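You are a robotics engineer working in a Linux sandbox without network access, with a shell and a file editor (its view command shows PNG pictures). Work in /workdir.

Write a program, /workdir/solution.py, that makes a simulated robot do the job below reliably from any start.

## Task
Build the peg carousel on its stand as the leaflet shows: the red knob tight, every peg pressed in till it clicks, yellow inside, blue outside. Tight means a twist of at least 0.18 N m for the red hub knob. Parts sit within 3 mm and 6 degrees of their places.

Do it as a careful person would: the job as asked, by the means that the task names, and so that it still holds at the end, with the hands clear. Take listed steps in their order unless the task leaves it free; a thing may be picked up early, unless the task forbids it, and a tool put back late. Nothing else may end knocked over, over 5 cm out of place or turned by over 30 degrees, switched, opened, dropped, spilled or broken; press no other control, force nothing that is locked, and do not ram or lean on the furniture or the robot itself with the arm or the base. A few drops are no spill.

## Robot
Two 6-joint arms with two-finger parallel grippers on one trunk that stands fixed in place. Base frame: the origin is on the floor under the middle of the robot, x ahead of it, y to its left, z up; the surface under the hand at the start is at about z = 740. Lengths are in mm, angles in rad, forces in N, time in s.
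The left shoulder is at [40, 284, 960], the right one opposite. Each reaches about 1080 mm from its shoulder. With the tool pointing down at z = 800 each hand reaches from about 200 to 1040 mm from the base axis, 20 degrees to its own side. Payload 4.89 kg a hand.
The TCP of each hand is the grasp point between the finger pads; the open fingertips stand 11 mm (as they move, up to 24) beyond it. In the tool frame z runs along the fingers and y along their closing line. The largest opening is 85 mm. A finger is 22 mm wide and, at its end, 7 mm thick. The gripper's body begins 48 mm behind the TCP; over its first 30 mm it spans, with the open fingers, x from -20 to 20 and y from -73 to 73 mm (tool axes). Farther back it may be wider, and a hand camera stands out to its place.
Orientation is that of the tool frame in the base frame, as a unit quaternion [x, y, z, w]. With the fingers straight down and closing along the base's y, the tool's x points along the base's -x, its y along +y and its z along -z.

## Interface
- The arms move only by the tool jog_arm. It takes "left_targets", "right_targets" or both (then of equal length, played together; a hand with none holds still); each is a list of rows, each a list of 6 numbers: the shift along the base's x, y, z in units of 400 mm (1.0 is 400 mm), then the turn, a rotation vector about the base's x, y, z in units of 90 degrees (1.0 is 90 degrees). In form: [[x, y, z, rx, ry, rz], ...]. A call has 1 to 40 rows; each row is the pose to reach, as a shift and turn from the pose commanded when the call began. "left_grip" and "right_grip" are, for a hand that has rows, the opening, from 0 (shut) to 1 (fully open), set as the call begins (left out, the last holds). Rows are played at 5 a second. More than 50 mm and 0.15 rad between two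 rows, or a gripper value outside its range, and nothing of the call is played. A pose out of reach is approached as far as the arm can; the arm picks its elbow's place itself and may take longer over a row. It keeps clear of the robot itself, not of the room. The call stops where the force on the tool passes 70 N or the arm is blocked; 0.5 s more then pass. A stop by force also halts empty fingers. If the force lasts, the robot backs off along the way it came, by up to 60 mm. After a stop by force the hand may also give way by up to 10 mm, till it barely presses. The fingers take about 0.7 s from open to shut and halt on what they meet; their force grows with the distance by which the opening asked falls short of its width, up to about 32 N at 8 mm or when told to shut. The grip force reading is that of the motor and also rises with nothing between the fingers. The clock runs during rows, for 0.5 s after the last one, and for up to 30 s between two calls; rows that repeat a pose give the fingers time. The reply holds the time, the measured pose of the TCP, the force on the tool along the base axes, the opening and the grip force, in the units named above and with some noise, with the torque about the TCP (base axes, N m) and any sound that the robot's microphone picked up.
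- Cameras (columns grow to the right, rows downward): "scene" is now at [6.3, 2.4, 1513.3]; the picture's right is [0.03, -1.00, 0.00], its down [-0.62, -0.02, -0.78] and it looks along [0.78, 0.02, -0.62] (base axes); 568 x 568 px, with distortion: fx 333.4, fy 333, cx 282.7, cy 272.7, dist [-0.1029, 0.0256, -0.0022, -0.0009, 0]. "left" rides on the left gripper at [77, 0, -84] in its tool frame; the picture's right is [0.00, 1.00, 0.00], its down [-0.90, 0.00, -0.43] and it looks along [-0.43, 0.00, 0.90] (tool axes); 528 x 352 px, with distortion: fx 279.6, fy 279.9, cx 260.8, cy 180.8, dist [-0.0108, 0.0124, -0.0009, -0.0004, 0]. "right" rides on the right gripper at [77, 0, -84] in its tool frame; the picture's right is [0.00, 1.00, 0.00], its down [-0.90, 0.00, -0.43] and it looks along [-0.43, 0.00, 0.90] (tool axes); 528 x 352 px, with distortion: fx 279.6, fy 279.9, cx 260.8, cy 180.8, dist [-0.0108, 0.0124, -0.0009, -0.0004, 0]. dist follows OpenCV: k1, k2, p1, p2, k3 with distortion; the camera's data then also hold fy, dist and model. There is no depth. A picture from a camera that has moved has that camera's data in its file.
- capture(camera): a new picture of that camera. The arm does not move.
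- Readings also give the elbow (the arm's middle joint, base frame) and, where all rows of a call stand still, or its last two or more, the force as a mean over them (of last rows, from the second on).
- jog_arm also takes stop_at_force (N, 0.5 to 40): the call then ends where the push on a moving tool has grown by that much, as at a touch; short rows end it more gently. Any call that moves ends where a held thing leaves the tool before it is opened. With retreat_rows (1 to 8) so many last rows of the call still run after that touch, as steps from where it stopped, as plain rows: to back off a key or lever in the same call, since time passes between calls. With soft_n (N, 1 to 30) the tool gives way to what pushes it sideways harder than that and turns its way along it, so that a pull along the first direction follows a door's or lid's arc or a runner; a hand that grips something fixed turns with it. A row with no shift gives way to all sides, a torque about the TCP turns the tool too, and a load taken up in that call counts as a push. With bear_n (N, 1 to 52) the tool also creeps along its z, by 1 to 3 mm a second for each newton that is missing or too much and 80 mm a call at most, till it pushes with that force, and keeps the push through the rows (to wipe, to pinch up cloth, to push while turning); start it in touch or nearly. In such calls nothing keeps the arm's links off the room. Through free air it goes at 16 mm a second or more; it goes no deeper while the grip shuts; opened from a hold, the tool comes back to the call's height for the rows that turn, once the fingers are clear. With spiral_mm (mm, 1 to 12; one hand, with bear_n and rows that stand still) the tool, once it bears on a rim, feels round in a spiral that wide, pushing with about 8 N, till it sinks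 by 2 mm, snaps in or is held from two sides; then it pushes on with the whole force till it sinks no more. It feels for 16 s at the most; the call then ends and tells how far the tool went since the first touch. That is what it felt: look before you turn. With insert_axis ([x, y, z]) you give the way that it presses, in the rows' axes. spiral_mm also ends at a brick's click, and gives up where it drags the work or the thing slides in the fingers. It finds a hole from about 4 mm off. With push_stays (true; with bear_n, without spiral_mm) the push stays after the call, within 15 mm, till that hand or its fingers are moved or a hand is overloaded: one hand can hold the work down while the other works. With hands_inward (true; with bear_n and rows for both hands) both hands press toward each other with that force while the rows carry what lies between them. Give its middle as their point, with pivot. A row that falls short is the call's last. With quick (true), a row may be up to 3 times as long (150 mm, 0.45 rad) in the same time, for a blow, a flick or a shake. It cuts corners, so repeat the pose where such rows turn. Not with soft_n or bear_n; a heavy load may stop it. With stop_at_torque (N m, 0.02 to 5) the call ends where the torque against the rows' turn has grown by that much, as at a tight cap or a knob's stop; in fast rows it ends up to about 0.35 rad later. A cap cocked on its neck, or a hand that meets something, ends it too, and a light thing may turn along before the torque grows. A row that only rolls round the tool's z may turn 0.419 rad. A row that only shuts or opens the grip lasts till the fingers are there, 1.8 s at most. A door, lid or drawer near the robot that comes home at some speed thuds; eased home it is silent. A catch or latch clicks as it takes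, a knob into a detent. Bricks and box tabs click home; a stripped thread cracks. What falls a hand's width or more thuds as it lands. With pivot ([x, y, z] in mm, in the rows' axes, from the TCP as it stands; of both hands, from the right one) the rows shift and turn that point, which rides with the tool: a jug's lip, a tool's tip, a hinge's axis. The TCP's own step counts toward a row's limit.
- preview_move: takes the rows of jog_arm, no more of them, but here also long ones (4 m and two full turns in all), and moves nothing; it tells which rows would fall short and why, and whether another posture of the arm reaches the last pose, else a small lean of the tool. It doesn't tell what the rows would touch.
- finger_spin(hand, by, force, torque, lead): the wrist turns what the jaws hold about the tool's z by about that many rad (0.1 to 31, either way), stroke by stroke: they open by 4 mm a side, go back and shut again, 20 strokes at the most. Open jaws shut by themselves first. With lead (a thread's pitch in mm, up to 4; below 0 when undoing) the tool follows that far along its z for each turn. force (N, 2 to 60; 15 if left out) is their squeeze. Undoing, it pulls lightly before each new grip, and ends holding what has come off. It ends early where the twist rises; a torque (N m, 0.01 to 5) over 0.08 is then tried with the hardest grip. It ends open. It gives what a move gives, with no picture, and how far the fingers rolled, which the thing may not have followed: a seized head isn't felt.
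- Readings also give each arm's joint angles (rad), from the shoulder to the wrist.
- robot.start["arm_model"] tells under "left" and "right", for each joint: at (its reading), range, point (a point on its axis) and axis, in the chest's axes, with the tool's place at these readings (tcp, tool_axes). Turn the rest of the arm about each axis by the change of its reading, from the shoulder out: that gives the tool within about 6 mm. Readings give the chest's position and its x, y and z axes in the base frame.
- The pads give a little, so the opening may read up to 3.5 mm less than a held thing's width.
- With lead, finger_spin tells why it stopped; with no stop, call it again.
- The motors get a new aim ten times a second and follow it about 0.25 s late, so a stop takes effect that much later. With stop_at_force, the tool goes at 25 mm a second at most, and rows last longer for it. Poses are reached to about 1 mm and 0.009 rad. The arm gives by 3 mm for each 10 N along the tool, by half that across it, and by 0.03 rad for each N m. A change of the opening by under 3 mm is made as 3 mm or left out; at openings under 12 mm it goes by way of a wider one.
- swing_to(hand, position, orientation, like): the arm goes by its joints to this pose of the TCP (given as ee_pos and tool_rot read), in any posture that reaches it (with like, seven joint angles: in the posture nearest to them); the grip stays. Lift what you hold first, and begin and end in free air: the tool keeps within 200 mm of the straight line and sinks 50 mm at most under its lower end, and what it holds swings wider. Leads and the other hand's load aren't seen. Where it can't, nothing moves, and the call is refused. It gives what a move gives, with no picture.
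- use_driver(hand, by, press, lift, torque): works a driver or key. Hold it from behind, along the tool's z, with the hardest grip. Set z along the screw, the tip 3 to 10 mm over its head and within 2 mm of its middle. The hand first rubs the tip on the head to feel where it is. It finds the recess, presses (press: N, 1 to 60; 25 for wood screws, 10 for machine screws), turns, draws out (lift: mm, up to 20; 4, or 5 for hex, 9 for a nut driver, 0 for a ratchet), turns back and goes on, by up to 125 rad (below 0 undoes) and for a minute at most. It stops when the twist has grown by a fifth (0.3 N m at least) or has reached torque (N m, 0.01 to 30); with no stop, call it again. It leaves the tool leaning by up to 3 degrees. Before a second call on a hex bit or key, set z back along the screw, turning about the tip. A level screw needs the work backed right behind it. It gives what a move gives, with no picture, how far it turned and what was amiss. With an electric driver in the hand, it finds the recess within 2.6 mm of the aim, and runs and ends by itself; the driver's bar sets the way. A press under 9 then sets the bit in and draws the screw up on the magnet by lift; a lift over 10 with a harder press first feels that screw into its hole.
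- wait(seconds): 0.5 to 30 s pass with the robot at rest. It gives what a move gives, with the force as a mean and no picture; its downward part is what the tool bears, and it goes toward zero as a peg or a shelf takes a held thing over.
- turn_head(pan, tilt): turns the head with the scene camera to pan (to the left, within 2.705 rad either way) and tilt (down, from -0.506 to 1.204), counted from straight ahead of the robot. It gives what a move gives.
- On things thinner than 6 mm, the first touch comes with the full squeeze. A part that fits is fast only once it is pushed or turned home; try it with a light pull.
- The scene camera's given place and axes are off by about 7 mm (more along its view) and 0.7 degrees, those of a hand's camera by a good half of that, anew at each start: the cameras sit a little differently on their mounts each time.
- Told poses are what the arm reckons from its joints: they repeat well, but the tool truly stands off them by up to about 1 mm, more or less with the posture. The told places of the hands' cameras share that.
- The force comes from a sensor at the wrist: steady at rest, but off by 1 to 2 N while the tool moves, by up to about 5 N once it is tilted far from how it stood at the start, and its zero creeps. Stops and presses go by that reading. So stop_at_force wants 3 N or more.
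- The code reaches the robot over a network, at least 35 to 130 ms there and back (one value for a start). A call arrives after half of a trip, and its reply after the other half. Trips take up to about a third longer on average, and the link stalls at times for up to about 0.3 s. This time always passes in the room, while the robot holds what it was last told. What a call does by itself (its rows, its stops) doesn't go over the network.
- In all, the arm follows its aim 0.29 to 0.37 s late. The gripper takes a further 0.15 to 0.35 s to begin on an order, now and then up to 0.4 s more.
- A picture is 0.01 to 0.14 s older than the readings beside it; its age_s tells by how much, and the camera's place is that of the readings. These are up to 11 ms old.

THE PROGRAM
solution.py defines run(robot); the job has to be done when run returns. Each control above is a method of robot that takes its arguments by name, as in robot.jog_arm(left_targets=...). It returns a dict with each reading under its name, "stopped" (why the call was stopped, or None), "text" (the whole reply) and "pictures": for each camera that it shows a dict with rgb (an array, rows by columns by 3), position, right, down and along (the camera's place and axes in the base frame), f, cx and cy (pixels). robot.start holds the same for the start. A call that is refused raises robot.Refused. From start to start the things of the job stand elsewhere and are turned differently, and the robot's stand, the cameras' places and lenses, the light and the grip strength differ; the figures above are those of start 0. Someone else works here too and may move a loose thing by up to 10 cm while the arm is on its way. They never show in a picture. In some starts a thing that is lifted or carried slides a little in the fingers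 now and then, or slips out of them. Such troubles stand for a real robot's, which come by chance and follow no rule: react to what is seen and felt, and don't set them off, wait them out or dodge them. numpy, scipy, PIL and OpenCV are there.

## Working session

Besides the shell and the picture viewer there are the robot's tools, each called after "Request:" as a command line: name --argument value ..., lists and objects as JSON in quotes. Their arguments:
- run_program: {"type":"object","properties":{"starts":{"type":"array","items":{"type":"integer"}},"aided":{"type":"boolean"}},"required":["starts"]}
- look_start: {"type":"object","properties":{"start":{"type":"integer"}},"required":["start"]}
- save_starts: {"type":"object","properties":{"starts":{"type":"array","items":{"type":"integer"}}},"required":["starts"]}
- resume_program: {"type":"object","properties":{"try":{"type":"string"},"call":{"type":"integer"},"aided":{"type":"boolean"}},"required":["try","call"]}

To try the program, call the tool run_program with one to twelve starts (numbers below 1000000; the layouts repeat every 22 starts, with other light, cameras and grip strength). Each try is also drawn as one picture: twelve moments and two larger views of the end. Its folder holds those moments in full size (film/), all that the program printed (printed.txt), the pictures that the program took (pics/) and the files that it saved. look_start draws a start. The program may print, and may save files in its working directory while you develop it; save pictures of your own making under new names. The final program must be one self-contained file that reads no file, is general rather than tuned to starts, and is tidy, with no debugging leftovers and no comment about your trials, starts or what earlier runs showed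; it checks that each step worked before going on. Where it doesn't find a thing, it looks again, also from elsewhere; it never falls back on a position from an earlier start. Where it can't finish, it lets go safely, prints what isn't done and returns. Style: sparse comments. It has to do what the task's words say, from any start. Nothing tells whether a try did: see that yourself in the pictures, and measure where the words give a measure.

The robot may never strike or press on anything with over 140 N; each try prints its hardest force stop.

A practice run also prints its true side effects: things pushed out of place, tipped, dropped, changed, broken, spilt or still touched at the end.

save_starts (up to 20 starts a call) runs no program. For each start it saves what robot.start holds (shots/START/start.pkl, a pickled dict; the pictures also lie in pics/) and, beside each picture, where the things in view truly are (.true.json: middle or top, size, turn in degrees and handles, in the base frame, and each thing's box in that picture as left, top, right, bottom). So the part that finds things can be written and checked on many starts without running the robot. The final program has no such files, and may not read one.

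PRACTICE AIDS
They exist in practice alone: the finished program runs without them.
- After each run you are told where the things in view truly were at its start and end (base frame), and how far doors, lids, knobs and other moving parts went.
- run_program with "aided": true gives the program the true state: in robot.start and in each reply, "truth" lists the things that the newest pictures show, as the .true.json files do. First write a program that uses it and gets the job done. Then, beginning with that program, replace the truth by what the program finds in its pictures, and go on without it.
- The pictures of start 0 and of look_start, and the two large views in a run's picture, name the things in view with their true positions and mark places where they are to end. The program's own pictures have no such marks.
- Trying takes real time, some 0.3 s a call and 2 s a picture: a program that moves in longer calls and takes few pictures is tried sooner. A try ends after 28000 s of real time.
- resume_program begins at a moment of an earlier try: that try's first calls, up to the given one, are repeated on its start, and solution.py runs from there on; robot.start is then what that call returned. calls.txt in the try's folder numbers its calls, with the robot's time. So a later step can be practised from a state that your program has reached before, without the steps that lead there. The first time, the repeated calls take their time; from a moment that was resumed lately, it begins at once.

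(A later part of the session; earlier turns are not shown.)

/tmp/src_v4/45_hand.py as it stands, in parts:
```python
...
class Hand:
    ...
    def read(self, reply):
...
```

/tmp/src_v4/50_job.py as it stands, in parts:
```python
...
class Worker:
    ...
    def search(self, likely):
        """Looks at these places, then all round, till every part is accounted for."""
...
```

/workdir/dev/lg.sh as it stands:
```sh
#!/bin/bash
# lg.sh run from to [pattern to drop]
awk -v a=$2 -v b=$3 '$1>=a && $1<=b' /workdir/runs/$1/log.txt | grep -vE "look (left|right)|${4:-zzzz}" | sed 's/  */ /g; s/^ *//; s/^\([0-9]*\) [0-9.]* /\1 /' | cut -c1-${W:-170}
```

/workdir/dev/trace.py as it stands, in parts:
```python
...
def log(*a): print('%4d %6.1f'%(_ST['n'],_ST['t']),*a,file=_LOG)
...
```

```bash
cd /workdir && cat > dev/sum.py <<'E'
import sys,re,glob,collections,numpy as np
for d in sorted(glob.glob(f'/workdir/runs/{sys.argv[1]}_*'),key=lambda d:int(d.split('start')[1])):
    L=open(d+'/log.txt').read().split('\n'); held=''
    ev=[]; F=0
    for l in L:
        if m:=re.search(r' pick \w+ (\w+ \w+)',l): held=m[1]
        n=l.split()[0] if l.strip() else ''
        if m:=re.search(r'SETBACK in (fit_part|inspect|recover) (.*)',l): ev.append(f'{n}:{m[2]}'.replace('the ','').replace(' is not where it was',' moved'))
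        if 'left the tool' in l: ev.append(f'{n}:SLIP {held}')
        if m:=re.search(r'heard: ([^|]*)',l):
            if 'snap' not in m[1]: ev.append(f'{n}:HEARD {m[1][:20]}')
        if re.search(r' (push_home|put_away|drag|CRASH|REFUSED) ',l) and 'PLAN' not in l: ev.append(n+':'+l.split()[2])
        if 'spiral_mm' in l: ev.append(f'{n}:spiral {held}')
        if m:=re.search(r' F (\[.*?\])',l): F=max(F,np.linalg.norm(eval(m[1])))
    ev=[e for e in ev if 'stopped on its way' not in e or not any(x.startswith(e.split(':')[0]+':SLIP') for x in ev)]
    print(d.split('/')[-1],'clicks',sum(bool(re.search('heard.*snap',l)) for l in L),'Fmax %.0f'%F,'; '.join(ev))
E
python3 dev/sum.py 023; python3 dev/sum.py 021; ls runs/023_start22 runs/023_start22/film; python3 -c "
import cv2;print(cv2.imread('/workdir/runs/023_start22/film.png').shape)"; head -5 runs/023_start22/calls.txt
```

```text
023_start22 clicks 12 Fmax 25 49:SLIP white arm; 49:HEARD thud ; 91:SLIP white arm; 91:HEARD thud ; 141:drag; 552:spiral blue peg
023_start23 clicks 12 Fmax 24 108:drag; 133:drag; 141:drag
023_start25 clicks 12 Fmax 26 122:drag; 130:drag; 500:drag
023_start27 clicks 12 Fmax 25 150:drag; 159:drag; 169:drag; 343:spiral yellow peg
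023_start29 clicks 12 Fmax 28 495:drag
023_start30 clicks 12 Fmax 27 
023_start34 clicks 12 Fmax 25 
023_start38 clicks 12 Fmax 25 
023_start44 clicks 12 Fmax 27 78:SLIP white arm; 78:white arm did not come up; 159:SLIP teal disc; 159:HEARD thud ; 407:spiral blue peg; 539:spiral blue peg
023_start45 clicks 12 Fmax 24 108:drag; 133:drag
023_start49 clicks 12 Fmax 26 150:drag; 159:drag; 342:spiral yellow peg
023_start52 clicks 12 Fmax 26 292:SLIP yellow peg
021_start24 clicks 0 Fmax 2 154:red knob moved; 157:drag; 157:no red knob can be found and reached; 160:drag; 160:no red knob can be found and reached; 162:drag; 162:no red knob can be found and reached; 164:drag; 164:no red knob can be found and reached; 166:drag; 166:no red knob can be found and reached; 168:drag; 168:no red knob can be found and reached
021_start26 clicks 12 Fmax 25 122:white arm moved; 295:SLIP yellow peg; 524:spiral blue peg
021_start28 clicks 12 Fmax 24 
021_start31 clicks 12 Fmax 27 124:drag; 151:drag; 161:drag
021_start32 clicks 12 Fmax 22 
021_start33 clicks 12 Fmax 25 48:SLIP white arm; 48:white arm did not come up; 550:SLIP blue peg
021_start35 clicks 12 Fmax 27 85:SLIP white arm; 85:white arm did not come up
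021_start36 clicks 12 Fmax 25 92:SLIP white arm; 92:HEARD thud ; 133:drag; 159:drag; 168:drag
021_start37 clicks 12 Fmax 25 42:white arm moved
021_start39 clicks 12 Fmax 26 109:drag; 120:white arm moved; 139:drag
021_start40 clicks 12 Fmax 24 103:drag; 127:drag; 134:drag
021_start41 clicks 12 Fmax 25 87:spiral white arm; 333:SLIP yellow peg; 504:spiral blue peg
runs/023_start22:
calls.txt
film
film.png
log.txt
pics
printed.txt
solution.py
states.pkl
views.pkl

runs/023_start22/film:
00_0s.png
01_39s.png
02_78s.png
03_122s.png
04_180s.png
05_255s.png
06_320s.png
07_524s.png
08_763s.png
09_940s.png
10_1098s.png
11_1234s.png
(1000, 1280, 3)
1 3.2 s jog_arm
2 6.2 s jog_arm
3 6.3 s capture
4 8.9 s jog_arm
5 8.9 s capture
```

View /workdir/runs/023_start22/film.png

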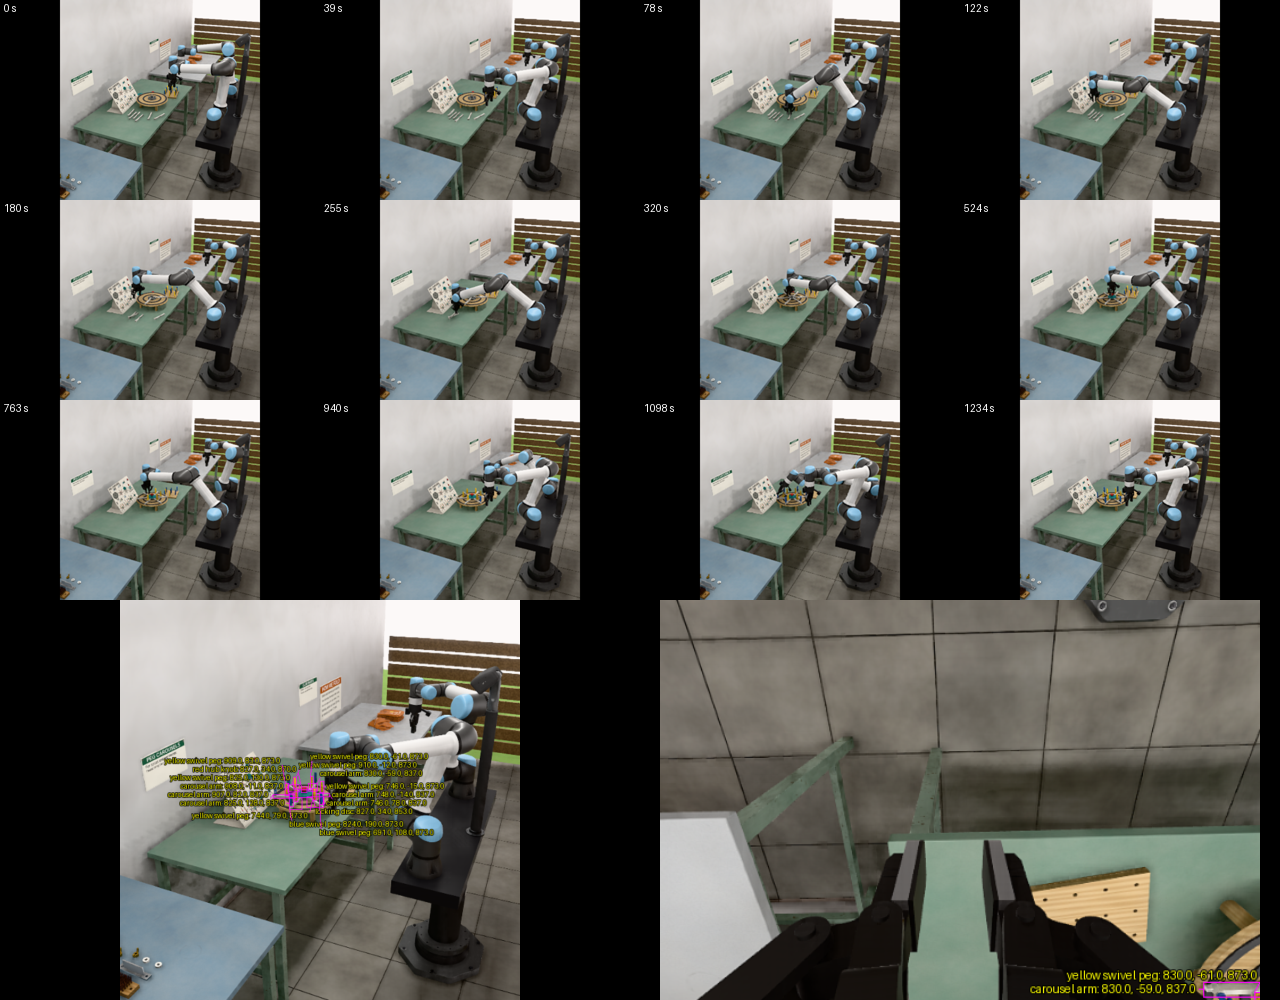

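```bash
cd /workdir && cat > dev/ends.py <<'E'
import sys,glob,cv2,numpy as np
ims=[]
for d in sorted(glob.glob(f'/workdir/runs/{sys.argv[1]}_*'),key=lambda d:int(d.split('start')[1])):
    F=sorted(glob.glob(d+'/pics/*t.png'),key=lambda f:int(f.split('/')[-1].split('_')[0])); im=cv2.imread(F[-2])[::-1,::-1][:,54:474].copy()
    cv2.putText(im,d.split('start')[1],(4,22),0,0.8,(0,255,255),2); ims.append(im)
while len(ims)%4: ims.append(ims[0]*0)
cv2.imwrite('/tmp/a.png',cv2.resize(np.vstack([np.hstack(ims[i:i+4]) for i in range(0,len(ims),4)]),None,fx=.85,fy=.85,interpolation=cv2.INTER_AREA))
E
python3 dev/ends.py 023; W=150 dev/lg.sh 023_start22 546 556 ; W=150 dev/lg.sh 023_start49 337 345
```

```text
547 jog_ r 2 p [937.8, 128.3, 924.3] F [-1.2, -3.5, 3.5] o 12.0 
548 check_grip 
548 fit peg share 0.81 moved [-0.65 -0.13 -0. ] rpy[ 0. 0. -0.]
548 fit_pose share 0.94 moved [0.56 0.51 0. ] rpy[0. 0. 0.] 
548 fit arm share 0.56 moved [0. 0.17 0. ] rpy[0. 0. 2.]
548 slip_on [959.01 115. 835.06] rpy[ 0. 0. 32.3]
549 jog_ r 2 p [951.0, 110.9, 918.3] F [-1.3, -3.0, 4.1] o 12.0 
550 jog_ r 2 {'stop_at_force': 5} p [951.0, 110.2, 916.1] F [-1.3, -2.8, 5.6] o 12.0 stopped in row 2 (right hand): FORCE
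550 lower HEIGHT 10.9
551 jog_ r 1 {'stop_at_force': 5} p [950.8, 110.2, 916.1] F [-1.3, -3.0, 5.6] o 12.0 stopped in row 1 (right hand): FORCE
551 lower HEIGHT 10.9
552 jog_ r 2 {'bear_n': 6, 'spiral_mm': 3, 'insert_axis': [0, 0, -1]} p [949.8, 116.0, 910.7] F [-1.5, -3.1, 5.2] o 12.0 the right tool went since the
553 jog_ r 1 p [949.7, 116.1, 910.8] F [-0.7, -2.9, 3.9] o 12.0 
554 jog_ r 1 p [949.8, 116.1, 910.7] F [-1.8, -3.6, 6.9] o 12.0 
555 jog_ r 1 p [949.6, 116.0, 910.7] F [-2.2, -4.0, 11.3] o 12.0 
556 jog_ r 1 p [949.4, 115.9, 910.6] F [-2.1, -4.2, 13.7] o 12.0 
337 jog_ l 15 p [869.6, 242.1, 924.1] F [0.2, 0.9, 0.2] o 12.1 
338 check_grip 
338 fit peg share 0.89 moved [-0.16 -0.19 -0. ] rpy[-0. 0. 0.]
338 fit_pose share 1.00 moved [0.81 0.46 0. ] rpy[0. 0. 0.] 
338 fit arm share 0.92 moved [-0.57 -0.08 0. ] rpy[ 0. 0. -0.3]
338 slip_on [874.7 245.28 834.48] rpy[ 0. 0. -137.9]
339 jog_ l 1 p [870.4, 241.2, 918.4] F [0.9, 0.8, -0.2] o 12.1 
340 jog_ l 2 {'stop_at_force': 5} p [870.5, 240.9, 913.4] F [0.9, 0.8, -0.2] o 12.1 stopped in row 2 (left hand): FORCE
340 lower HEIGHT 8.4
341 jog_ l 1 {'stop_at_force': 5} p [870.5, 240.9, 913.4] F [1.6, 0.8, 0.8] o 12.1 stopped in row 1 (left hand): FORCE
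341 lower HEIGHT 8.4
342 jog_ l 2 {'bear_n': 6, 'spiral_mm': 3, 'insert_axis': [0, 0, -1]} p [870.2, 240.4, 911.6] F [3.8, 6.3, 5.0] o 12.1 the left tool went since the fi
343 jog_ l 1 p [870.2, 240.3, 911.6] F [3.2, 5.9, 5.0] o 12.1 
344 jog_ l 1 p [870.1, 240.1, 911.6] F [3.1, 6.7, 8.0] o 12.1 
345 jog_ l 1 p [870.5, 240.0, 911.3] F [-0.2, 6.3, 12.1] o 12.1 
```

View /tmp/a.png

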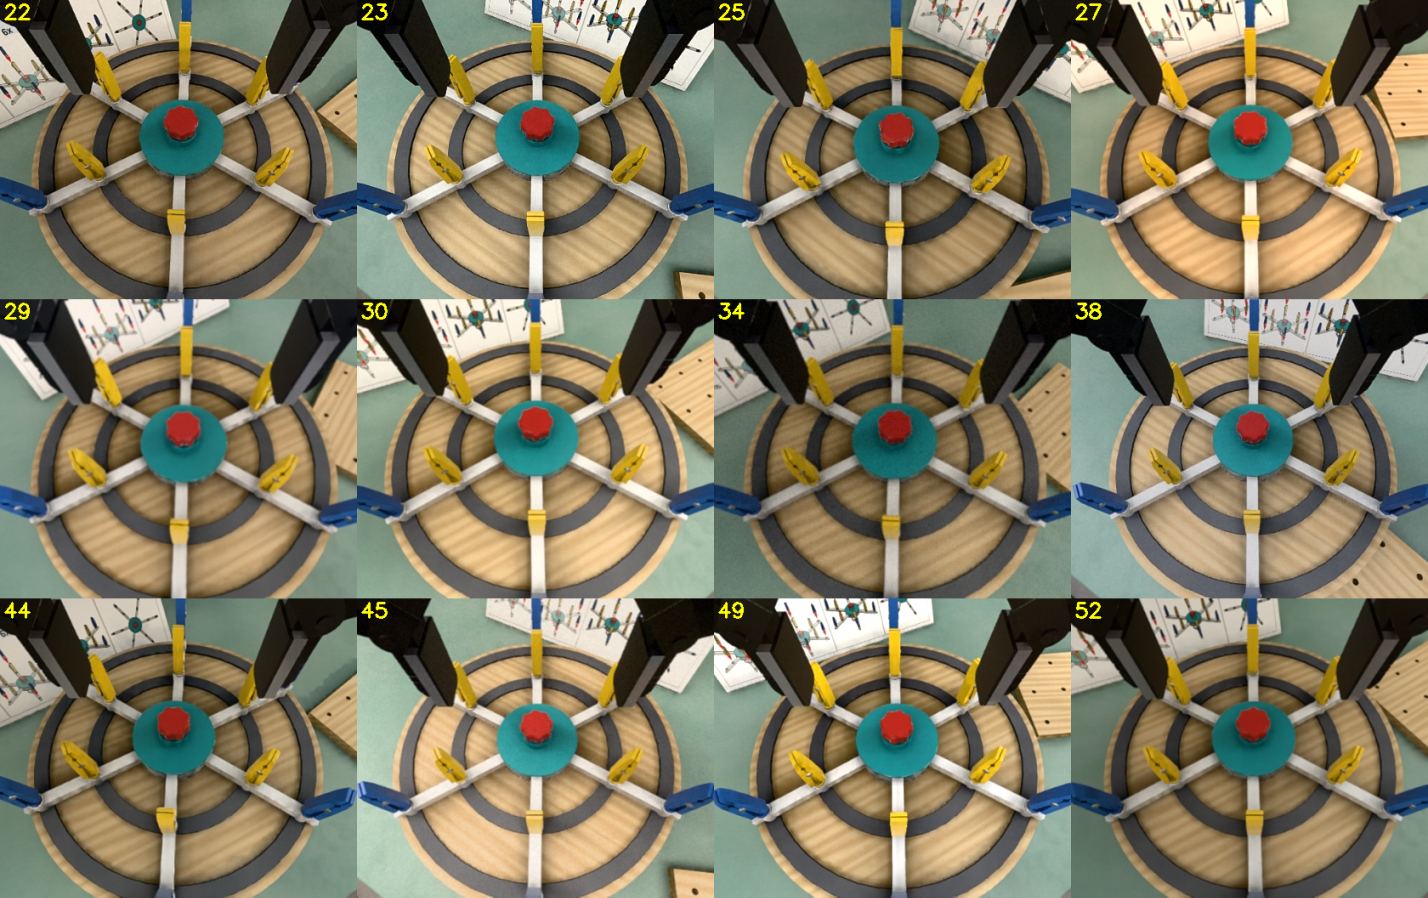

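Request:
run_program --starts '[1102,1104,1106,1109,1110,1111,1113,1114,1115,1117,1118,1119]'

```text
start 1102: the program ran to its end; ended at 1188 s after 593 calls; force stops 0; side effects: none; picture: runs/024_start1102/film.png
truly, at the start (base frame, mm): carousel arm middle [592.0, 419.0, 748.0], turned -79.0 degrees; carousel arm middle [673.0, 410.0, 748.0], turned -62.0 degrees; carousel arm middle [733.0, 463.0, 748.0], turned -82.0 degrees; carousel arm middle [769.0, 477.0, 748.0], turned -81.0 degrees; carousel arm middle [837.0, 399.0, 748.0], turned -73.0 degrees; carousel arm middle [871.0, 461.0, 748.0], turned -80.0 degrees; locking disc middle [1024.0, -48.0, 748.0], turned -54.0 degrees; red hub knob middle [1051.0, -196.0, 749.0], turned -109.0 degrees; yellow swivel peg middle [724.0, -84.0, 784.0], turned -88.0 degrees; yellow swivel peg middle [789.0, -238.0, 784.0], turned -88.0 degrees; yellow swivel peg middle [846.0, -132.0, 784.0], turned -88.0 degrees; yellow swivel peg middle [727.0, -188.0, 784.0], turned -88.0 degrees; yellow swivel peg middle [784.0, -82.0, 784.0], turned -88.0 degrees; yellow swivel peg middle [849.0, -236.0, 784.0], turned -88.0 degrees; blue swivel peg middle [786.0, -134.0, 784.0], turned -88.0 degrees; blue swivel peg middle [726.0, -136.0, 784.0], turned -88.0 degrees
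truly, at the end (base frame, mm): carousel arm middle [824.0, 47.0, 837.0], turned -79.0 degrees; carousel arm middle [894.0, 107.0, 837.0], turned -19.0 degrees; carousel arm middle [736.0, 78.0, 837.0], turned -140.0 degrees; carousel arm middle [791.0, 230.0, 837.0], turned 100.0 degrees; carousel arm middle [878.0, 199.0, 837.0], turned 41.0 degrees; carousel arm middle [719.0, 169.0, 837.0], turned 161.0 degrees; locking disc middle [807.0, 138.0, 853.0], turned -50.0 degrees; red hub knob middle [807.0, 138.0, 870.0], turned -110.0 degrees; yellow swivel peg middle [735.0, 77.0, 873.0], turned -140.0 degrees; yellow swivel peg middle [824.0, 45.0, 873.0], turned -80.0 degrees; yellow swivel peg middle [896.0, 107.0, 873.0], turned -20.0 degrees; yellow swivel peg middle [879.0, 200.0, 873.0], turned 41.0 degrees; yellow swivel peg middle [717.0, 170.0, 873.0], turned -20.0 degrees; yellow swivel peg middle [791.0, 232.0, 873.0], turned -80.0 degrees; blue swivel peg middle [836.0, -14.0, 873.0], turned -79.0 degrees; blue swivel peg middle [660.0, 189.0, 873.0], turned -19.0 degrees
The carousel is built.

start 1104: the program ran to its end; ended at 1164 s after 595 calls; force stops 0; side effects: none; picture: runs/024_start1104/film.png
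truly, at the start (base frame, mm): carousel arm middle [666.0, 363.0, 748.0], turned -60.0 degrees; carousel arm middle [738.0, 396.0, 748.0], turned -90.0 degrees; carousel arm middle [790.0, 421.0, 748.0], turned -85.0 degrees; carousel arm middle [835.0, 415.0, 748.0], turned -79.0 degrees; carousel arm middle [878.0, 406.0, 748.0], turned -83.0 degrees; carousel arm middle [916.0, 397.0, 748.0], turned -83.0 degrees; locking disc middle [983.0, -151.0, 748.0], turned -87.0 degrees; red hub knob middle [1074.0, -173.0, 749.0], turned -104.0 degrees; yellow swivel peg middle [706.0, -215.0, 784.0], turned -65.0 degrees; yellow swivel peg middle [827.0, -330.0, 784.0], turned -65.0 degrees; yellow swivel peg middle [837.0, -210.0, 784.0], turned -65.0 degrees; yellow swivel peg middle [751.0, -309.0, 784.0], turned -65.0 degrees; yellow swivel peg middle [760.0, -189.0, 784.0], turned -65.0 degrees; yellow swivel peg middle [881.0, -304.0, 784.0], turned -65.0 degrees; blue swivel peg middle [783.0, -236.0, 784.0], turned -65.0 degrees; blue swivel peg middle [728.0, -262.0, 784.0], turned -65.0 degrees
truly, at the end (base frame, mm): carousel arm middle [912.0, 149.0, 837.0], turned 38.0 degrees; carousel arm middle [923.0, 56.0, 837.0], turned -22.0 degrees; carousel arm middle [752.0, 130.0, 837.0], turned 157.0 degrees; carousel arm middle [849.0, 0.0, 837.0], turned -83.0 degrees; carousel arm middle [764.0, 37.0, 837.0], turned -143.0 degrees; carousel arm middle [828.0, 185.0, 837.0], turned 97.0 degrees; locking disc middle [838.0, 93.0, 853.0], turned -83.0 degrees; red hub knob middle [838.0, 93.0, 870.0], turned -136.0 degrees; yellow swivel peg middle [827.0, 187.0, 873.0], turned -83.0 degrees; yellow swivel peg middle [849.0, -2.0, 873.0], turned 97.0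 degrees; yellow swivel peg middle [925.0, 56.0, 873.0], turned -23.0 degrees; yellow swivel peg middle [762.0, 36.0, 873.0], turned 35.0 degrees; yellow swivel peg middle [914.0, 150.0, 873.0], turned 37.0 degrees; yellow swivel peg middle [751.0, 131.0, 873.0], turned -24.0 degrees; blue swivel peg middle [961.0, 186.0, 873.0], turned 37.0 degrees; blue swivel peg middle [821.0, 246.0, 873.0], turned -84.0 degrees
The carousel is built.

start 1106: the program ran to its end; ended at 1001 s after 541 calls; force stops 0; side effects: none; picture: runs/024_start1106/film.png
truly, at the start (base frame, mm): carousel arm middle [650.0, 196.0, 748.0], turned -76.0 degrees; carousel arm middle [750.0, 266.0, 748.0], turned -93.0 degrees; carousel arm middle [805.0, 290.0, 748.0], turned -88.0 degrees; carousel arm middle [852.0, 320.0, 748.0], turned -87.0 degrees; carousel arm middle [986.0, 289.0, 748.0], turned -83.0 degrees; carousel arm middle [898.0, 272.0, 748.0], turned -87.0 degrees; locking disc middle [1035.0, -210.0, 748.0], turned -117.0 degrees; red hub knob middle [1047.0, -341.0, 749.0], turned -105.0 degrees; yellow swivel peg middle [665.0, -251.0, 784.0], turned -80.0 degrees; yellow swivel peg middle [752.0, -394.0, 784.0], turned -80.0 degrees; yellow swivel peg middle [792.0, -281.0, 784.0], turned -80.0 degrees; yellow swivel peg middle [683.0, -353.0, 784.0], turned -80.0 degrees; yellow swivel peg middle [724.0, -240.0, 784.0], turned -80.0 degrees; yellow swivel peg middle [811.0, -383.0, 784.0], turned -80.0 degrees; blue swivel peg middle [733.0, -291.0, 784.0], turned -80.0 degrees; blue swivel peg middle [674.0, -302.0, 784.0], turned -80.0 degrees
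truly, at the end (base frame, mm): carousel arm middle [820.0, 103.0, 837.0], turned 92.0 degrees; carousel arm middle [741.0, 55.0, 837.0], turned 152.0 degrees; carousel arm middle [902.0, 59.0, 837.0], turned 32.0 degrees; carousel arm middle [826.0, -82.0, 837.0], turned -87.0 degrees; carousel arm middle [904.0, -33.0, 837.0], turned -28.0 degrees; carousel arm middle [744.0, -38.0, 837.0], turned -148.0 degrees; locking disc middle [822.0, 11.0, 853.0], turned -129.0 degrees; red hub knob middle [823.0, 11.0, 870.0], turned -116.0 degrees; yellow swivel peg middle [820.0, 105.0, 873.0], turned -88.0 degrees; yellow swivel peg middle [742.0, -39.0, 873.0], turned 31.0 degrees; yellow swivel peg middle [826.0, -84.0, 873.0], turned 91.0 degrees; yellow swivel peg middle [903.0, 60.0, 873.0], turned 32.0 degrees; yellow swivel peg middle [739.0, 56.0, 873.0], turned -29.0 degrees; yellow swivel peg middle [906.0, -34.0, 873.0], turned -28.0 degrees; blue swivel peg middle [954.0, 92.0, 873.0], turned 32.0 degrees; blue swivel peg middle [818.0, 165.0, 873.0], turned -88.0 degrees
The carousel is built.

start 1109: the program ran to its end; ended at 1167 s after 596 calls; force stops 0; side effects: none; picture: runs/024_start1109/film.png
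truly, at the start (base frame, mm): carousel arm middle [743.0, 102.0, 748.0], turned -123.0 degrees; carousel arm middle [826.0, 125.0, 748.0], turned -90.0 degrees; carousel arm middle [887.0, 110.0, 748.0], turned -104.0 degrees; carousel arm middle [924.0, 107.0, 748.0], turned -103.0 degrees; carousel arm middle [948.0, 37.0, 748.0], turned -104.0 degrees; carousel arm middle [1013.0, 59.0, 748.0], turned -112.0 degrees; locking disc middle [899.0, -418.0, 748.0], turned -120.0 degrees; red hub knob middle [839.0, -563.0, 749.0], turned -95.0 degrees; yellow swivel peg middle [605.0, -434.0, 784.0], turned -74.0 degrees; yellow swivel peg middle [705.0, -568.0, 784.0], turned -74.0 degrees; yellow swivel peg middle [735.0, -451.0, 784.0], turned -74.0 degrees; yellow swivel peg middle [634.0, -534.0, 784.0], turned -74.0 degrees; yellow swivel peg middle [663.0, -417.0, 784.0], turned -74.0 degrees; yellow swivel peg middle [763.0, -551.0, 784.0], turned -74.0 degrees; blue swivel peg middle [677.0, -467.0, 784.0], turned -74.0 degrees; blue swivel peg middle [620.0, -484.0, 784.0], turned -74.0 degrees
truly, at the end (base frame, mm): carousel arm middle [738.0, -213.0, 837.0], turned -162.0 degrees; carousel arm middle [759.0, -122.0, 837.0], turned 137.0 degrees; carousel arm middle [806.0, -276.0, 837.0], turned -102.0 degrees; carousel arm middle [915.0, -156.0, 837.0], turned 18.0 degrees; carousel arm middle [895.0, -248.0, 837.0], turned -43.0 degrees; carousel arm middle [846.0, -94.0, 837.0], turned 78.0 degrees; locking disc middle [826.0, -185.0, 853.0], turned -111.0 degrees; red hub knob middle [826.0, -185.0, 870.0], turned -84.0 degrees; yellow swivel peg middle [917.0, -156.0, 873.0], turned 18.0 degrees; yellow swivel peg middle [846.0, -92.0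, 873.0], turned 78.0 degrees; yellow swivel peg middle [736.0, -214.0, 873.0], turned 17.0 degrees; yellow swivel peg middle [896.0, -249.0, 873.0], turned -43.0 degrees; yellow swivel peg middle [806.0, -278.0, 873.0], turned 77.0 degrees; yellow swivel peg middle [757.0, -120.0, 873.0], turned -43.0 degrees; blue swivel peg middle [859.0, -34.0, 873.0], turned 78.0 degrees; blue swivel peg middle [974.0, -137.0, 873.0], turned 18.0 degrees
The carousel is built.

start 1110: the program ran to its end; ended at 1076 s after 532 calls; force stops 0; side effects: none; picture: runs/024_start1110/film.png
truly, at the start (base frame, mm): carousel arm middle [715.0, 285.0, 748.0], turned -80.0 degrees; carousel arm middle [769.0, 300.0, 748.0], turned -86.0 degrees; carousel arm middle [804.0, 277.0, 748.0], turned -87.0 degrees; carousel arm middle [841.0, 386.0, 748.0], turned -80.0 degrees; carousel arm middle [900.0, 400.0, 748.0], turned -85.0 degrees; carousel arm middle [949.0, 321.0, 748.0], turned -88.0 degrees; locking disc middle [1078.0, -180.0, 748.0], turned -77.0 degrees; red hub knob middle [933.0, -258.0, 749.0], turned -75.0 degrees; yellow swivel peg middle [659.0, -154.0, 784.0], turned -77.0 degrees; yellow swivel peg middle [752.0, -293.0, 784.0], turned -77.0 degrees; yellow swivel peg middle [787.0, -178.0, 784.0], turned -77.0 degrees; yellow swivel peg middle [682.0, -255.0, 784.0], turned -77.0 degrees; yellow swivel peg middle [717.0, -141.0, 784.0], turned -77.0 degrees; yellow swivel peg middle [810.0, -279.0, 784.0], turned -77.0 degrees; blue swivel peg middle [729.0, -191.0, 784.0], turned -77.0 degrees; blue swivel peg middle [670.0, -205.0, 784.0], turned -77.0 degrees
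truly, at the end (base frame, mm): carousel arm middle [844.0, 153.0, 837.0], turned 93.0 degrees; carousel arm middle [853.0, -33.0, 837.0], turned -87.0 degrees; carousel arm middle [770.0, 10.0, 837.0], turned -148.0 degrees; carousel arm middle [767.0, 103.0, 837.0], turned 152.0 degrees; carousel arm middle [931.0, 17.0, 837.0], turned -27.0 degrees; carousel arm middle [926.0, 110.0, 837.0], turned 33.0 degrees; locking disc middle [848.0, 60.0, 853.0], turned -79.0 degrees; red hub knob middle [849.0, 60.0, 870.0], turned -72.0 degrees; yellow swivel peg middle [844.0, 155.0, 873.0], turned -87.0 degrees; yellow swivel peg middle [933.0, 16.0, 873.0], turned -28.0 degrees; yellow swivel peg middle [768.0, 9.0, 873.0], turned 32.0 degrees; yellow swivel peg middle [928.0, 112.0, 873.0], turned 33.0 degrees; yellow swivel peg middle [765.0, 104.0, 873.0], turned -28.0 degrees; yellow swivel peg middle [853.0, -35.0, 873.0], turned 92.0 degrees; blue swivel peg middle [841.0, 215.0, 873.0], turned -87.0 degrees; blue swivel peg middle [712.0, 132.0, 873.0], turned -28.0 degrees
The carousel is built.

start 1111: the program ran to its end; ended at 1159 s after 559 calls; force stops 0; side effects: none; picture: runs/024_start1111/film.png
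truly, at the start (base frame, mm): carousel arm middle [671.0, 234.0, 748.0], turned -125.0 degrees; carousel arm middle [776.0, 277.0, 748.0], turned -86.0 degrees; carousel arm middle [814.0, 343.0, 748.0], turned -89.0 degrees; carousel arm middle [853.0, 276.0, 748.0], turned -91.0 degrees; carousel arm middle [900.0, 335.0, 748.0], turned -85.0 degrees; carousel arm middle [946.0, 301.0, 748.0], turned -93.0 degrees; locking disc middle [1035.0, -219.0, 748.0], turned -83.0 degrees; red hub knob middle [956.0, -344.0, 749.0], turned -112.0 degrees; yellow swivel peg middle [652.0, -215.0, 784.0], turned -68.0 degrees; yellow swivel peg middle [767.0, -336.0, 784.0], turned -68.0 degrees; yellow swivel peg middle [783.0, -217.0, 784.0], turned -68.0 degrees; yellow swivel peg middle [691.0, -311.0, 784.0], turned -68.0 degrees; yellow swivel peg middle [707.0, -192.0, 784.0], turned -68.0 degrees; yellow swivel peg middle [822.0, -313.0, 784.0], turned -68.0 degrees; blue swivel peg middle [727.0, -240.0, 784.0], turned -68.0 degrees; blue swivel peg middle [672.0, -263.0, 784.0], turned -68.0 degrees
truly, at the end (base frame, mm): carousel arm middle [915.0, -8.0, 837.0], turned -29.0 degrees; carousel arm middle [833.0, 130.0, 837.0], turned 91.0 degrees; carousel arm middle [752.0, 82.0, 837.0], turned 152.0 degrees; carousel arm middle [837.0, -56.0, 837.0], turned -88.0 degrees; carousel arm middle [755.0, -11.0, 837.0], turned -148.0 degrees; carousel arm middle [913.0, 86.0, 837.0], turned 32.0 degrees; locking disc middle [834.0, 38.0, 853.0], turned -75.0 degrees; red hub knob middle [834.0, 37.0, 870.0], turned -141.0 degrees; yellow swivel peg middle [833.0, 132.0, 873.0], turned -89.0 degrees; yellow swivel peg middle [917.0, -9.0, 873.0], turned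 -29.0 degrees; yellow swivel peg middle [753.0, -13.0, 873.0], turned 31.0 degrees; yellow swivel peg middle [915.0, 87.0, 873.0], turned 31.0 degrees; yellow swivel peg middle [750.0, 83.0, 873.0], turned -29.0 degrees; yellow swivel peg middle [837.0, -58.0, 873.0], turned 91.0 degrees; blue swivel peg middle [832.0, 192.0, 873.0], turned -89.0 degrees; blue swivel peg middle [839.0, -118.0, 873.0], turned 92.0 degrees
The carousel is built.

start 1113: the program ran to its end; ended at 1157 s after 568 calls; force stops 0; side effects: none; picture: runs/024_start1113/film.png
truly, at the start (base frame, mm): carousel arm middle [650.0, 433.0, 748.0], turned -97.0 degrees; carousel arm middle [707.0, 433.0, 748.0], turned -79.0 degrees; carousel arm middle [760.0, 359.0, 748.0], turned -82.0 degrees; carousel arm middle [800.0, 470.0, 748.0], turned -93.0 degrees; carousel arm middle [855.0, 446.0, 748.0], turned -79.0 degrees; carousel arm middle [902.0, 449.0, 748.0], turned -79.0 degrees; locking disc middle [963.0, -131.0, 748.0], turned -74.0 degrees; red hub knob middle [1077.0, -151.0, 749.0], turned -86.0 degrees; yellow swivel peg middle [722.0, -105.0, 784.0], turned -76.0 degrees; yellow swivel peg middle [819.0, -241.0, 784.0], turned -76.0 degrees; yellow swivel peg middle [851.0, -125.0, 784.0], turned -76.0 degrees; yellow swivel peg middle [748.0, -205.0, 784.0], turned -76.0 degrees; yellow swivel peg middle [780.0, -90.0, 784.0], turned -76.0 degrees; yellow swivel peg middle [877.0, -226.0, 784.0], turned -76.0 degrees; blue swivel peg middle [793.0, -140.0, 784.0], turned -76.0 degrees; blue swivel peg middle [735.0, -155.0, 784.0], turned -76.0 degrees
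truly, at the end (base frame, mm): carousel arm middle [739.0, 151.0, 837.0], turned 159.0 degrees; carousel arm middle [811.0, 209.0, 837.0], turned 99.0 degrees; carousel arm middle [897.0, 175.0, 837.0], turned 39.0 degrees; carousel arm middle [752.0, 59.0, 837.0], turned -141.0 degrees; carousel arm middle [911.0, 82.0, 837.0], turned -22.0 degrees; carousel arm middle [839.0, 25.0, 837.0], turned -81.0 degrees; locking disc middle [825.0, 116.0, 853.0], turned -64.0 degrees; red hub knob middle [825.0, 117.0, 870.0], turned -60.0 degrees; yellow swivel peg middle [811.0, 211.0, 873.0], turned -82.0 degrees; yellow swivel peg middle [899.0, 176.0, 873.0], turned 38.0 degrees; yellow swivel peg middle [750.0, 58.0, 873.0], turned 37.0 degrees; yellow swivel peg middle [913.0, 82.0, 873.0], turned -22.0 degrees; yellow swivel peg middle [737.0, 152.0, 873.0], turned -22.0 degrees; yellow swivel peg middle [839.0, 23.0, 873.0], turned -82.0 degrees; blue swivel peg middle [681.0, 173.0, 873.0], turned -21.0 degrees; blue swivel peg middle [802.0, 270.0, 873.0], turned -81.0 degrees
The carousel is built.

start 1114: the program ran to its end; ended at 1119 s after 562 calls; force stops 0; side effects: none; picture: runs/024_start1114/film.png
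truly, at the start (base frame, mm): carousel arm middle [680.0, 94.0, 748.0], turned -103.0 degrees; carousel arm middle [815.0, 125.0, 748.0], turned -94.0 degrees; carousel arm middle [862.0, 124.0, 748.0], turned -100.0 degrees; carousel arm middle [930.0, 185.0, 748.0], turned -99.0 degrees; carousel arm middle [961.0, 124.0, 748.0], turned -99.0 degrees; carousel arm middle [1042.0, 146.0, 748.0], turned -100.0 degrees; locking disc middle [905.0, -426.0, 748.0], turned -68.0 degrees; red hub knob middle [788.0, -527.0, 749.0], turned -86.0 degrees; yellow swivel peg middle [643.0, -286.0, 784.0], turned -114.0 degrees; yellow swivel peg middle [634.0, -453.0, 784.0], turned -114.0 degrees; yellow swivel peg middle [731.0, -383.0, 784.0], turned -114.0 degrees; yellow swivel peg middle [600.0, -380.0, 784.0], turned -114.0 degrees; yellow swivel peg middle [698.0, -310.0, 784.0], turned -114.0 degrees; yellow swivel peg middle [688.0, -477.0, 784.0], turned -114.0 degrees; blue swivel peg middle [676.0, -358.0, 784.0], turned -114.0 degrees; blue swivel peg middle [622.0, -333.0, 784.0], turned -114.0 degrees
truly, at the end (base frame, mm): carousel arm middle [902.0, -214.0, 837.0], turned -41.0 degrees; carousel arm middle [763.0, -92.0, 837.0], turned 139.0 degrees; carousel arm middle [744.0, -183.0, 837.0], turned -161.0 degrees; carousel arm middle [920.0, -125.0, 837.0], turned 18.0 degrees; carousel arm middle [852.0, -63.0, 837.0], turned 78.0 degrees; carousel arm middle [815.0, -245.0, 837.0], turned -101.0 degrees; locking disc middle [833.0, -153.0, 853.0], turned -64.0 degrees; red hub knob middle [833.0, -154.0, 870.0], turned -87.0 degrees; yellow swivel peg middle [761.0, -90.0, 873.0], turned 138.0 degrees; yellow swivel peg middle [904.0, -216.0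, 873.0], turned 138.0 degrees; yellow swivel peg middle [814.0, -246.0, 873.0], turned -101.0 degrees; yellow swivel peg middle [852.0, -61.0, 873.0], turned -101.0 degrees; yellow swivel peg middle [742.0, -183.0, 873.0], turned -163.0 degrees; yellow swivel peg middle [922.0, -124.0, 873.0], turned -162.0 degrees; blue swivel peg middle [716.0, -51.0, 873.0], turned 139.0 degrees; blue swivel peg middle [803.0, -305.0, 873.0], turned -101.0 degrees
The carousel is built.

start 1115: the program ran to its end; ended at 907 s after 506 calls; force stops 0; side effects: none; picture: runs/024_start1115/film.png
truly, at the start (base frame, mm): carousel arm middle [710.0, 215.0, 748.0], turned -114.0 degrees; carousel arm middle [786.0, 323.0, 748.0], turned -95.0 degrees; carousel arm middle [833.0, 266.0, 748.0], turned -94.0 degrees; carousel arm middle [874.0, 273.0, 748.0], turned -91.0 degrees; carousel arm middle [923.0, 272.0, 748.0], turned -88.0 degrees; carousel arm middle [1029.0, 267.0, 748.0], turned -67.0 degrees; locking disc middle [977.0, -215.0, 748.0], turned -66.0 degrees; red hub knob middle [1010.0, -348.0, 749.0], turned -93.0 degrees; yellow swivel peg middle [747.0, -272.0, 784.0], turned -122.0 degrees; yellow swivel peg middle [714.0, -436.0, 784.0], turned -122.0 degrees; yellow swivel peg middle [820.0, -380.0, 784.0], turned -122.0 degrees; yellow swivel peg middle [691.0, -360.0, 784.0], turned -122.0 degrees; yellow swivel peg middle [798.0, -304.0, 784.0], turned -122.0 degrees; yellow swivel peg middle [765.0, -468.0, 784.0], turned -122.0 degrees; blue swivel peg middle [770.0, -348.0, 784.0], turned -122.0 degrees; blue swivel peg middle [719.0, -316.0, 784.0], turned -122.0 degrees
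truly, at the end (base frame, mm): carousel arm middle [756.0, 16.0, 837.0], turned 148.0 degrees; carousel arm middle [916.0, 11.0, 837.0], turned 30.0 degrees; carousel arm middle [914.0, -81.0, 837.0], turned -31.0 degrees; carousel arm middle [753.0, -77.0, 837.0], turned -151.0 degrees; carousel arm middle [837.0, 59.0, 837.0], turned 90.0 degrees; carousel arm middle [832.0, -126.0, 837.0], turned -91.0 degrees; locking disc middle [835.0, -33.0, 853.0], turned -112.0 degrees; red hub knob middle [835.0, -33.0, 870.0], turned -96.0 degrees; yellow swivel peg middle [751.0, -78.0, 873.0], turned -151.0 degrees; yellow swivel peg middle [837.0, 61.0, 873.0], turned -91.0 degrees; yellow swivel peg middle [755.0, 17.0, 873.0], turned 149.0 degrees; yellow swivel peg middle [917.0, 12.0, 873.0], turned -152.0 degrees; yellow swivel peg middle [832.0, -128.0, 873.0], turned -92.0 degrees; yellow swivel peg middle [916.0, -82.0, 873.0], turned 149.0 degrees; blue swivel peg middle [831.0, -188.0, 873.0], turned -91.0 degrees; blue swivel peg middle [967.0, -113.0, 873.0], turned 149.0 degrees
The carousel is built.

start 1117: the program ran to its end; ended at 1014 s after 551 calls; force stops 0; side effects: none; picture: runs/024_start1117/film.png
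truly, at the start (base frame, mm): carousel arm middle [722.0, 167.0, 748.0], turned -111.0 degrees; carousel arm middle [820.0, 168.0, 748.0], turned -95.0 degrees; carousel arm middle [859.0, 125.0, 748.0], turned -102.0 degrees; carousel arm middle [924.0, 147.0, 748.0], turned -103.0 degrees; carousel arm middle [955.0, 125.0, 748.0], turned -102.0 degrees; carousel arm middle [1010.0, -13.0, 748.0], turned -86.0 degrees; locking disc middle [888.0, -405.0, 748.0], turned -71.0 degrees; red hub knob middle [863.0, -523.0, 749.0], turned -78.0 degrees; yellow swivel peg middle [622.0, -383.0, 784.0], turned -107.0 degrees; yellow swivel peg middle [633.0, -550.0, 784.0], turned -107.0 degrees; yellow swivel peg middle [721.0, -468.0, 784.0], turned -107.0 degrees; yellow swivel peg middle [591.0, -482.0, 784.0], turned -107.0 degrees; yellow swivel peg middle [679.0, -401.0, 784.0], turned -107.0 degrees; yellow swivel peg middle [690.0, -568.0, 784.0], turned -107.0 degrees; blue swivel peg middle [664.0, -450.0, 784.0], turned -107.0 degrees; blue swivel peg middle [606.0, -433.0, 784.0], turned -107.0 degrees
truly, at the end (base frame, mm): carousel arm middle [906.0, -131.0, 837.0], turned 18.0 degrees; carousel arm middle [750.0, -97.0, 837.0], turned 137.0 degrees; carousel arm middle [731.0, -189.0, 837.0], turned -161.0 degrees; carousel arm middle [888.0, -221.0, 837.0], turned -41.0 degrees; carousel arm middle [838.0, -69.0, 837.0], turned 78.0 degrees; carousel arm middle [799.0, -251.0, 837.0], turned -102.0 degrees; locking disc middle [818.0, -159.0, 853.0], turned -54.0 degrees; red hub knob middle [819.0, -160.0, 870.0], turned -62.0 degrees; yellow swivel peg middle [838.0, -67.0, 873.0], turned -101.0 degrees; yellow swivel peg middle [890.0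, -223.0, 873.0], turned -42.0 degrees; yellow swivel peg middle [748.0, -96.0, 873.0], turned 139.0 degrees; yellow swivel peg middle [799.0, -253.0, 873.0], turned 78.0 degrees; yellow swivel peg middle [908.0, -130.0, 873.0], turned -162.0 degrees; yellow swivel peg middle [729.0, -190.0, 873.0], turned 18.0 degrees; blue swivel peg middle [704.0, -55.0, 873.0], turned 139.0 degrees; blue swivel peg middle [935.0, -262.0, 873.0], turned 139.0 degrees
The carousel is built.

start 1118: the program ran to its end; ended at 996 s after 540 calls; force stops 0; side effects: none; picture: runs/024_start1118/film.png
truly, at the start (base frame, mm): carousel arm middle [746.0, 215.0, 748.0], turned -62.0 degrees; carousel arm middle [830.0, 247.0, 748.0], turned -98.0 degrees; carousel arm middle [872.0, 240.0, 748.0], turned -94.0 degrees; carousel arm middle [919.0, 270.0, 748.0], turned -97.0 degrees; carousel arm middle [1042.0, 166.0, 748.0], turned -85.0 degrees; carousel arm middle [971.0, 210.0, 748.0], turned -96.0 degrees; locking disc middle [945.0, -270.0, 748.0], turned -81.0 degrees; red hub knob middle [920.0, -414.0, 749.0], turned -134.0 degrees; yellow swivel peg middle [726.0, -255.0, 784.0], turned -117.0 degrees; yellow swivel peg middle [709.0, -422.0, 784.0], turned -117.0 degrees; yellow swivel peg middle [809.0, -356.0, 784.0], turned -117.0 degrees; yellow swivel peg middle [679.0, -348.0, 784.0], turned -117.0 degrees; yellow swivel peg middle [779.0, -283.0, 784.0], turned -117.0 degrees; yellow swivel peg middle [762.0, -449.0, 784.0], turned -117.0 degrees; blue swivel peg middle [756.0, -329.0, 784.0], turned -117.0 degrees; blue swivel peg middle [702.0, -302.0, 784.0], turned -117.0 degrees
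truly, at the end (base frame, mm): carousel arm middle [772.0, -21.0, 837.0], turned 144.0 degrees; carousel arm middle [859.0, 16.0, 837.0], turned 83.0 degrees; carousel arm middle [762.0, -114.0, 837.0], turned -156.0 degrees; carousel arm middle [922.0, -132.0, 837.0], turned -36.0 degrees; carousel arm middle [838.0, -169.0, 837.0], turned -96.0 degrees; carousel arm middle [932.0, -39.0, 837.0], turned 24.0 degrees; locking disc middle [848.0, -76.0, 853.0], turned -43.0 degrees; red hub knob middle [848.0, -77.0, 870.0], turned -122.0 degrees; yellow swivel peg middle [771.0, -20.0, 873.0], turned 143.0 degrees; yellow swivel peg middle [859.0, 18.0, 873.0], turned -96.0 degrees; yellow swivel peg middle [837.0, -171.0, 873.0], turned -97.0 degrees; yellow swivel peg middle [924.0, -133.0, 873.0], turned 143.0 degrees; yellow swivel peg middle [760.0, -115.0, 873.0], turned -156.0 degrees; yellow swivel peg middle [934.0, -38.0, 873.0], turned -157.0 degrees; blue swivel peg middle [831.0, -230.0, 873.0], turned -96.0 degrees; blue swivel peg middle [973.0, -168.0, 873.0], turned 144.0 degrees
The carousel is built.

start 1119: the program ran to its end; ended at 1001 s after 526 calls; force stops 0; side effects: none; picture: runs/024_start1119/film.png
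truly, at the start (base frame, mm): carousel arm middle [629.0, 302.0, 748.0], turned -113.0 degrees; carousel arm middle [738.0, 251.0, 748.0], turned -86.0 degrees; carousel arm middle [784.0, 319.0, 748.0], turned -89.0 degrees; carousel arm middle [832.0, 332.0, 748.0], turned -91.0 degrees; carousel arm middle [873.0, 349.0, 748.0], turned -86.0 degrees; carousel arm middle [929.0, 375.0, 748.0], turned -97.0 degrees; locking disc middle [1001.0, -198.0, 748.0], turned -101.0 degrees; red hub knob middle [1054.0, -312.0, 749.0], turned -78.0 degrees; yellow swivel peg middle [700.0, -238.0, 784.0], turned -82.0 degrees; yellow swivel peg middle [782.0, -383.0, 784.0], turned -82.0 degrees; yellow swivel peg middle [826.0, -272.0, 784.0], turned -82.0 degrees; yellow swivel peg middle [715.0, -341.0, 784.0], turned -82.0 degrees; yellow swivel peg middle [759.0, -229.0, 784.0], turned -82.0 degrees; yellow swivel peg middle [841.0, -375.0, 784.0], turned -82.0 degrees; blue swivel peg middle [767.0, -281.0, 784.0], turned -82.0 degrees; blue swivel peg middle [707.0, -289.0, 784.0], turned -82.0 degrees
truly, at the end (base frame, mm): carousel arm middle [735.0, 79.0, 837.0], turned 155.0 degrees; carousel arm middle [896.0, 90.0, 837.0], turned 34.0 degrees; carousel arm middle [812.0, 131.0, 837.0], turned 95.0 degrees; carousel arm middle [741.0, -14.0, 837.0], turned -145.0 degrees; carousel arm middle [825.0, -55.0, 837.0], turned -86.0 degrees; carousel arm middle [902.0, -3.0, 837.0], turned -26.0 degrees; locking disc middle [818.0, 38.0, 853.0], turned -88.0 degrees; red hub knob middle [818.0, 38.0, 870.0], turned -49.0 degrees; yellow swivel peg middle [812.0, 133.0, 873.0], turned -86.0 degrees; yellow swivel peg middle [740.0, -15.0, 873.0], turned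 34.0 degrees; yellow swivel peg middle [825.0, -57.0, 873.0], turned 94.0 degrees; yellow swivel peg middle [904.0, -4.0, 873.0], turned -26.0 degrees; yellow swivel peg middle [897.0, 91.0, 873.0], turned 34.0 degrees; yellow swivel peg middle [733.0, 80.0, 873.0], turned -27.0 degrees; blue swivel peg middle [679.0, 105.0, 873.0], turned -25.0 degrees; blue swivel peg middle [830.0, -117.0, 873.0], turned 95.0 degrees
The carousel is built.
```

```bash
cd /workdir && python3 dev/sum.py 024
```

```text
024_start1102 clicks 12 Fmax 24 102:spiral white arm; 149:SLIP teal disc; 149:teal disc did not come up; 369:spiral yellow peg; 371:yellow peg did not go in; 371:put_away
024_start1104 clicks 12 Fmax 25 98:SLIP white arm; 98:HEARD thud ; 141:SLIP white arm; 141:HEARD thud ; 243:spiral yellow peg; 298:spiral yellow peg; 510:spiral blue peg
024_start1106 clicks 12 Fmax 23 144:SLIP teal disc
024_start1109 clicks 12 Fmax 22 52:SLIP white arm; 52:HEARD thud ; 143:drag; 170:drag; 178:drag
024_start1110 clicks 12 Fmax 26 
024_start1111 clicks 12 Fmax 27 186:spiral red knob; 490:spiral blue peg
024_start1113 clicks 12 Fmax 26 76:white arm moved; 461:spiral blue peg
024_start1114 clicks 12 Fmax 26 78:spiral white arm; 106:SLIP white arm; 106:HEARD thud ; 125:drag; 152:drag; 161:drag
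024_start1115 clicks 12 Fmax 25 
024_start1117 clicks 12 Fmax 22 108:spiral white arm; 112:drag; 136:drag; 191:spiral red knob
024_start1118 clicks 12 Fmax 26 103:drag; 127:drag
024_start1119 clicks 12 Fmax 27 
```

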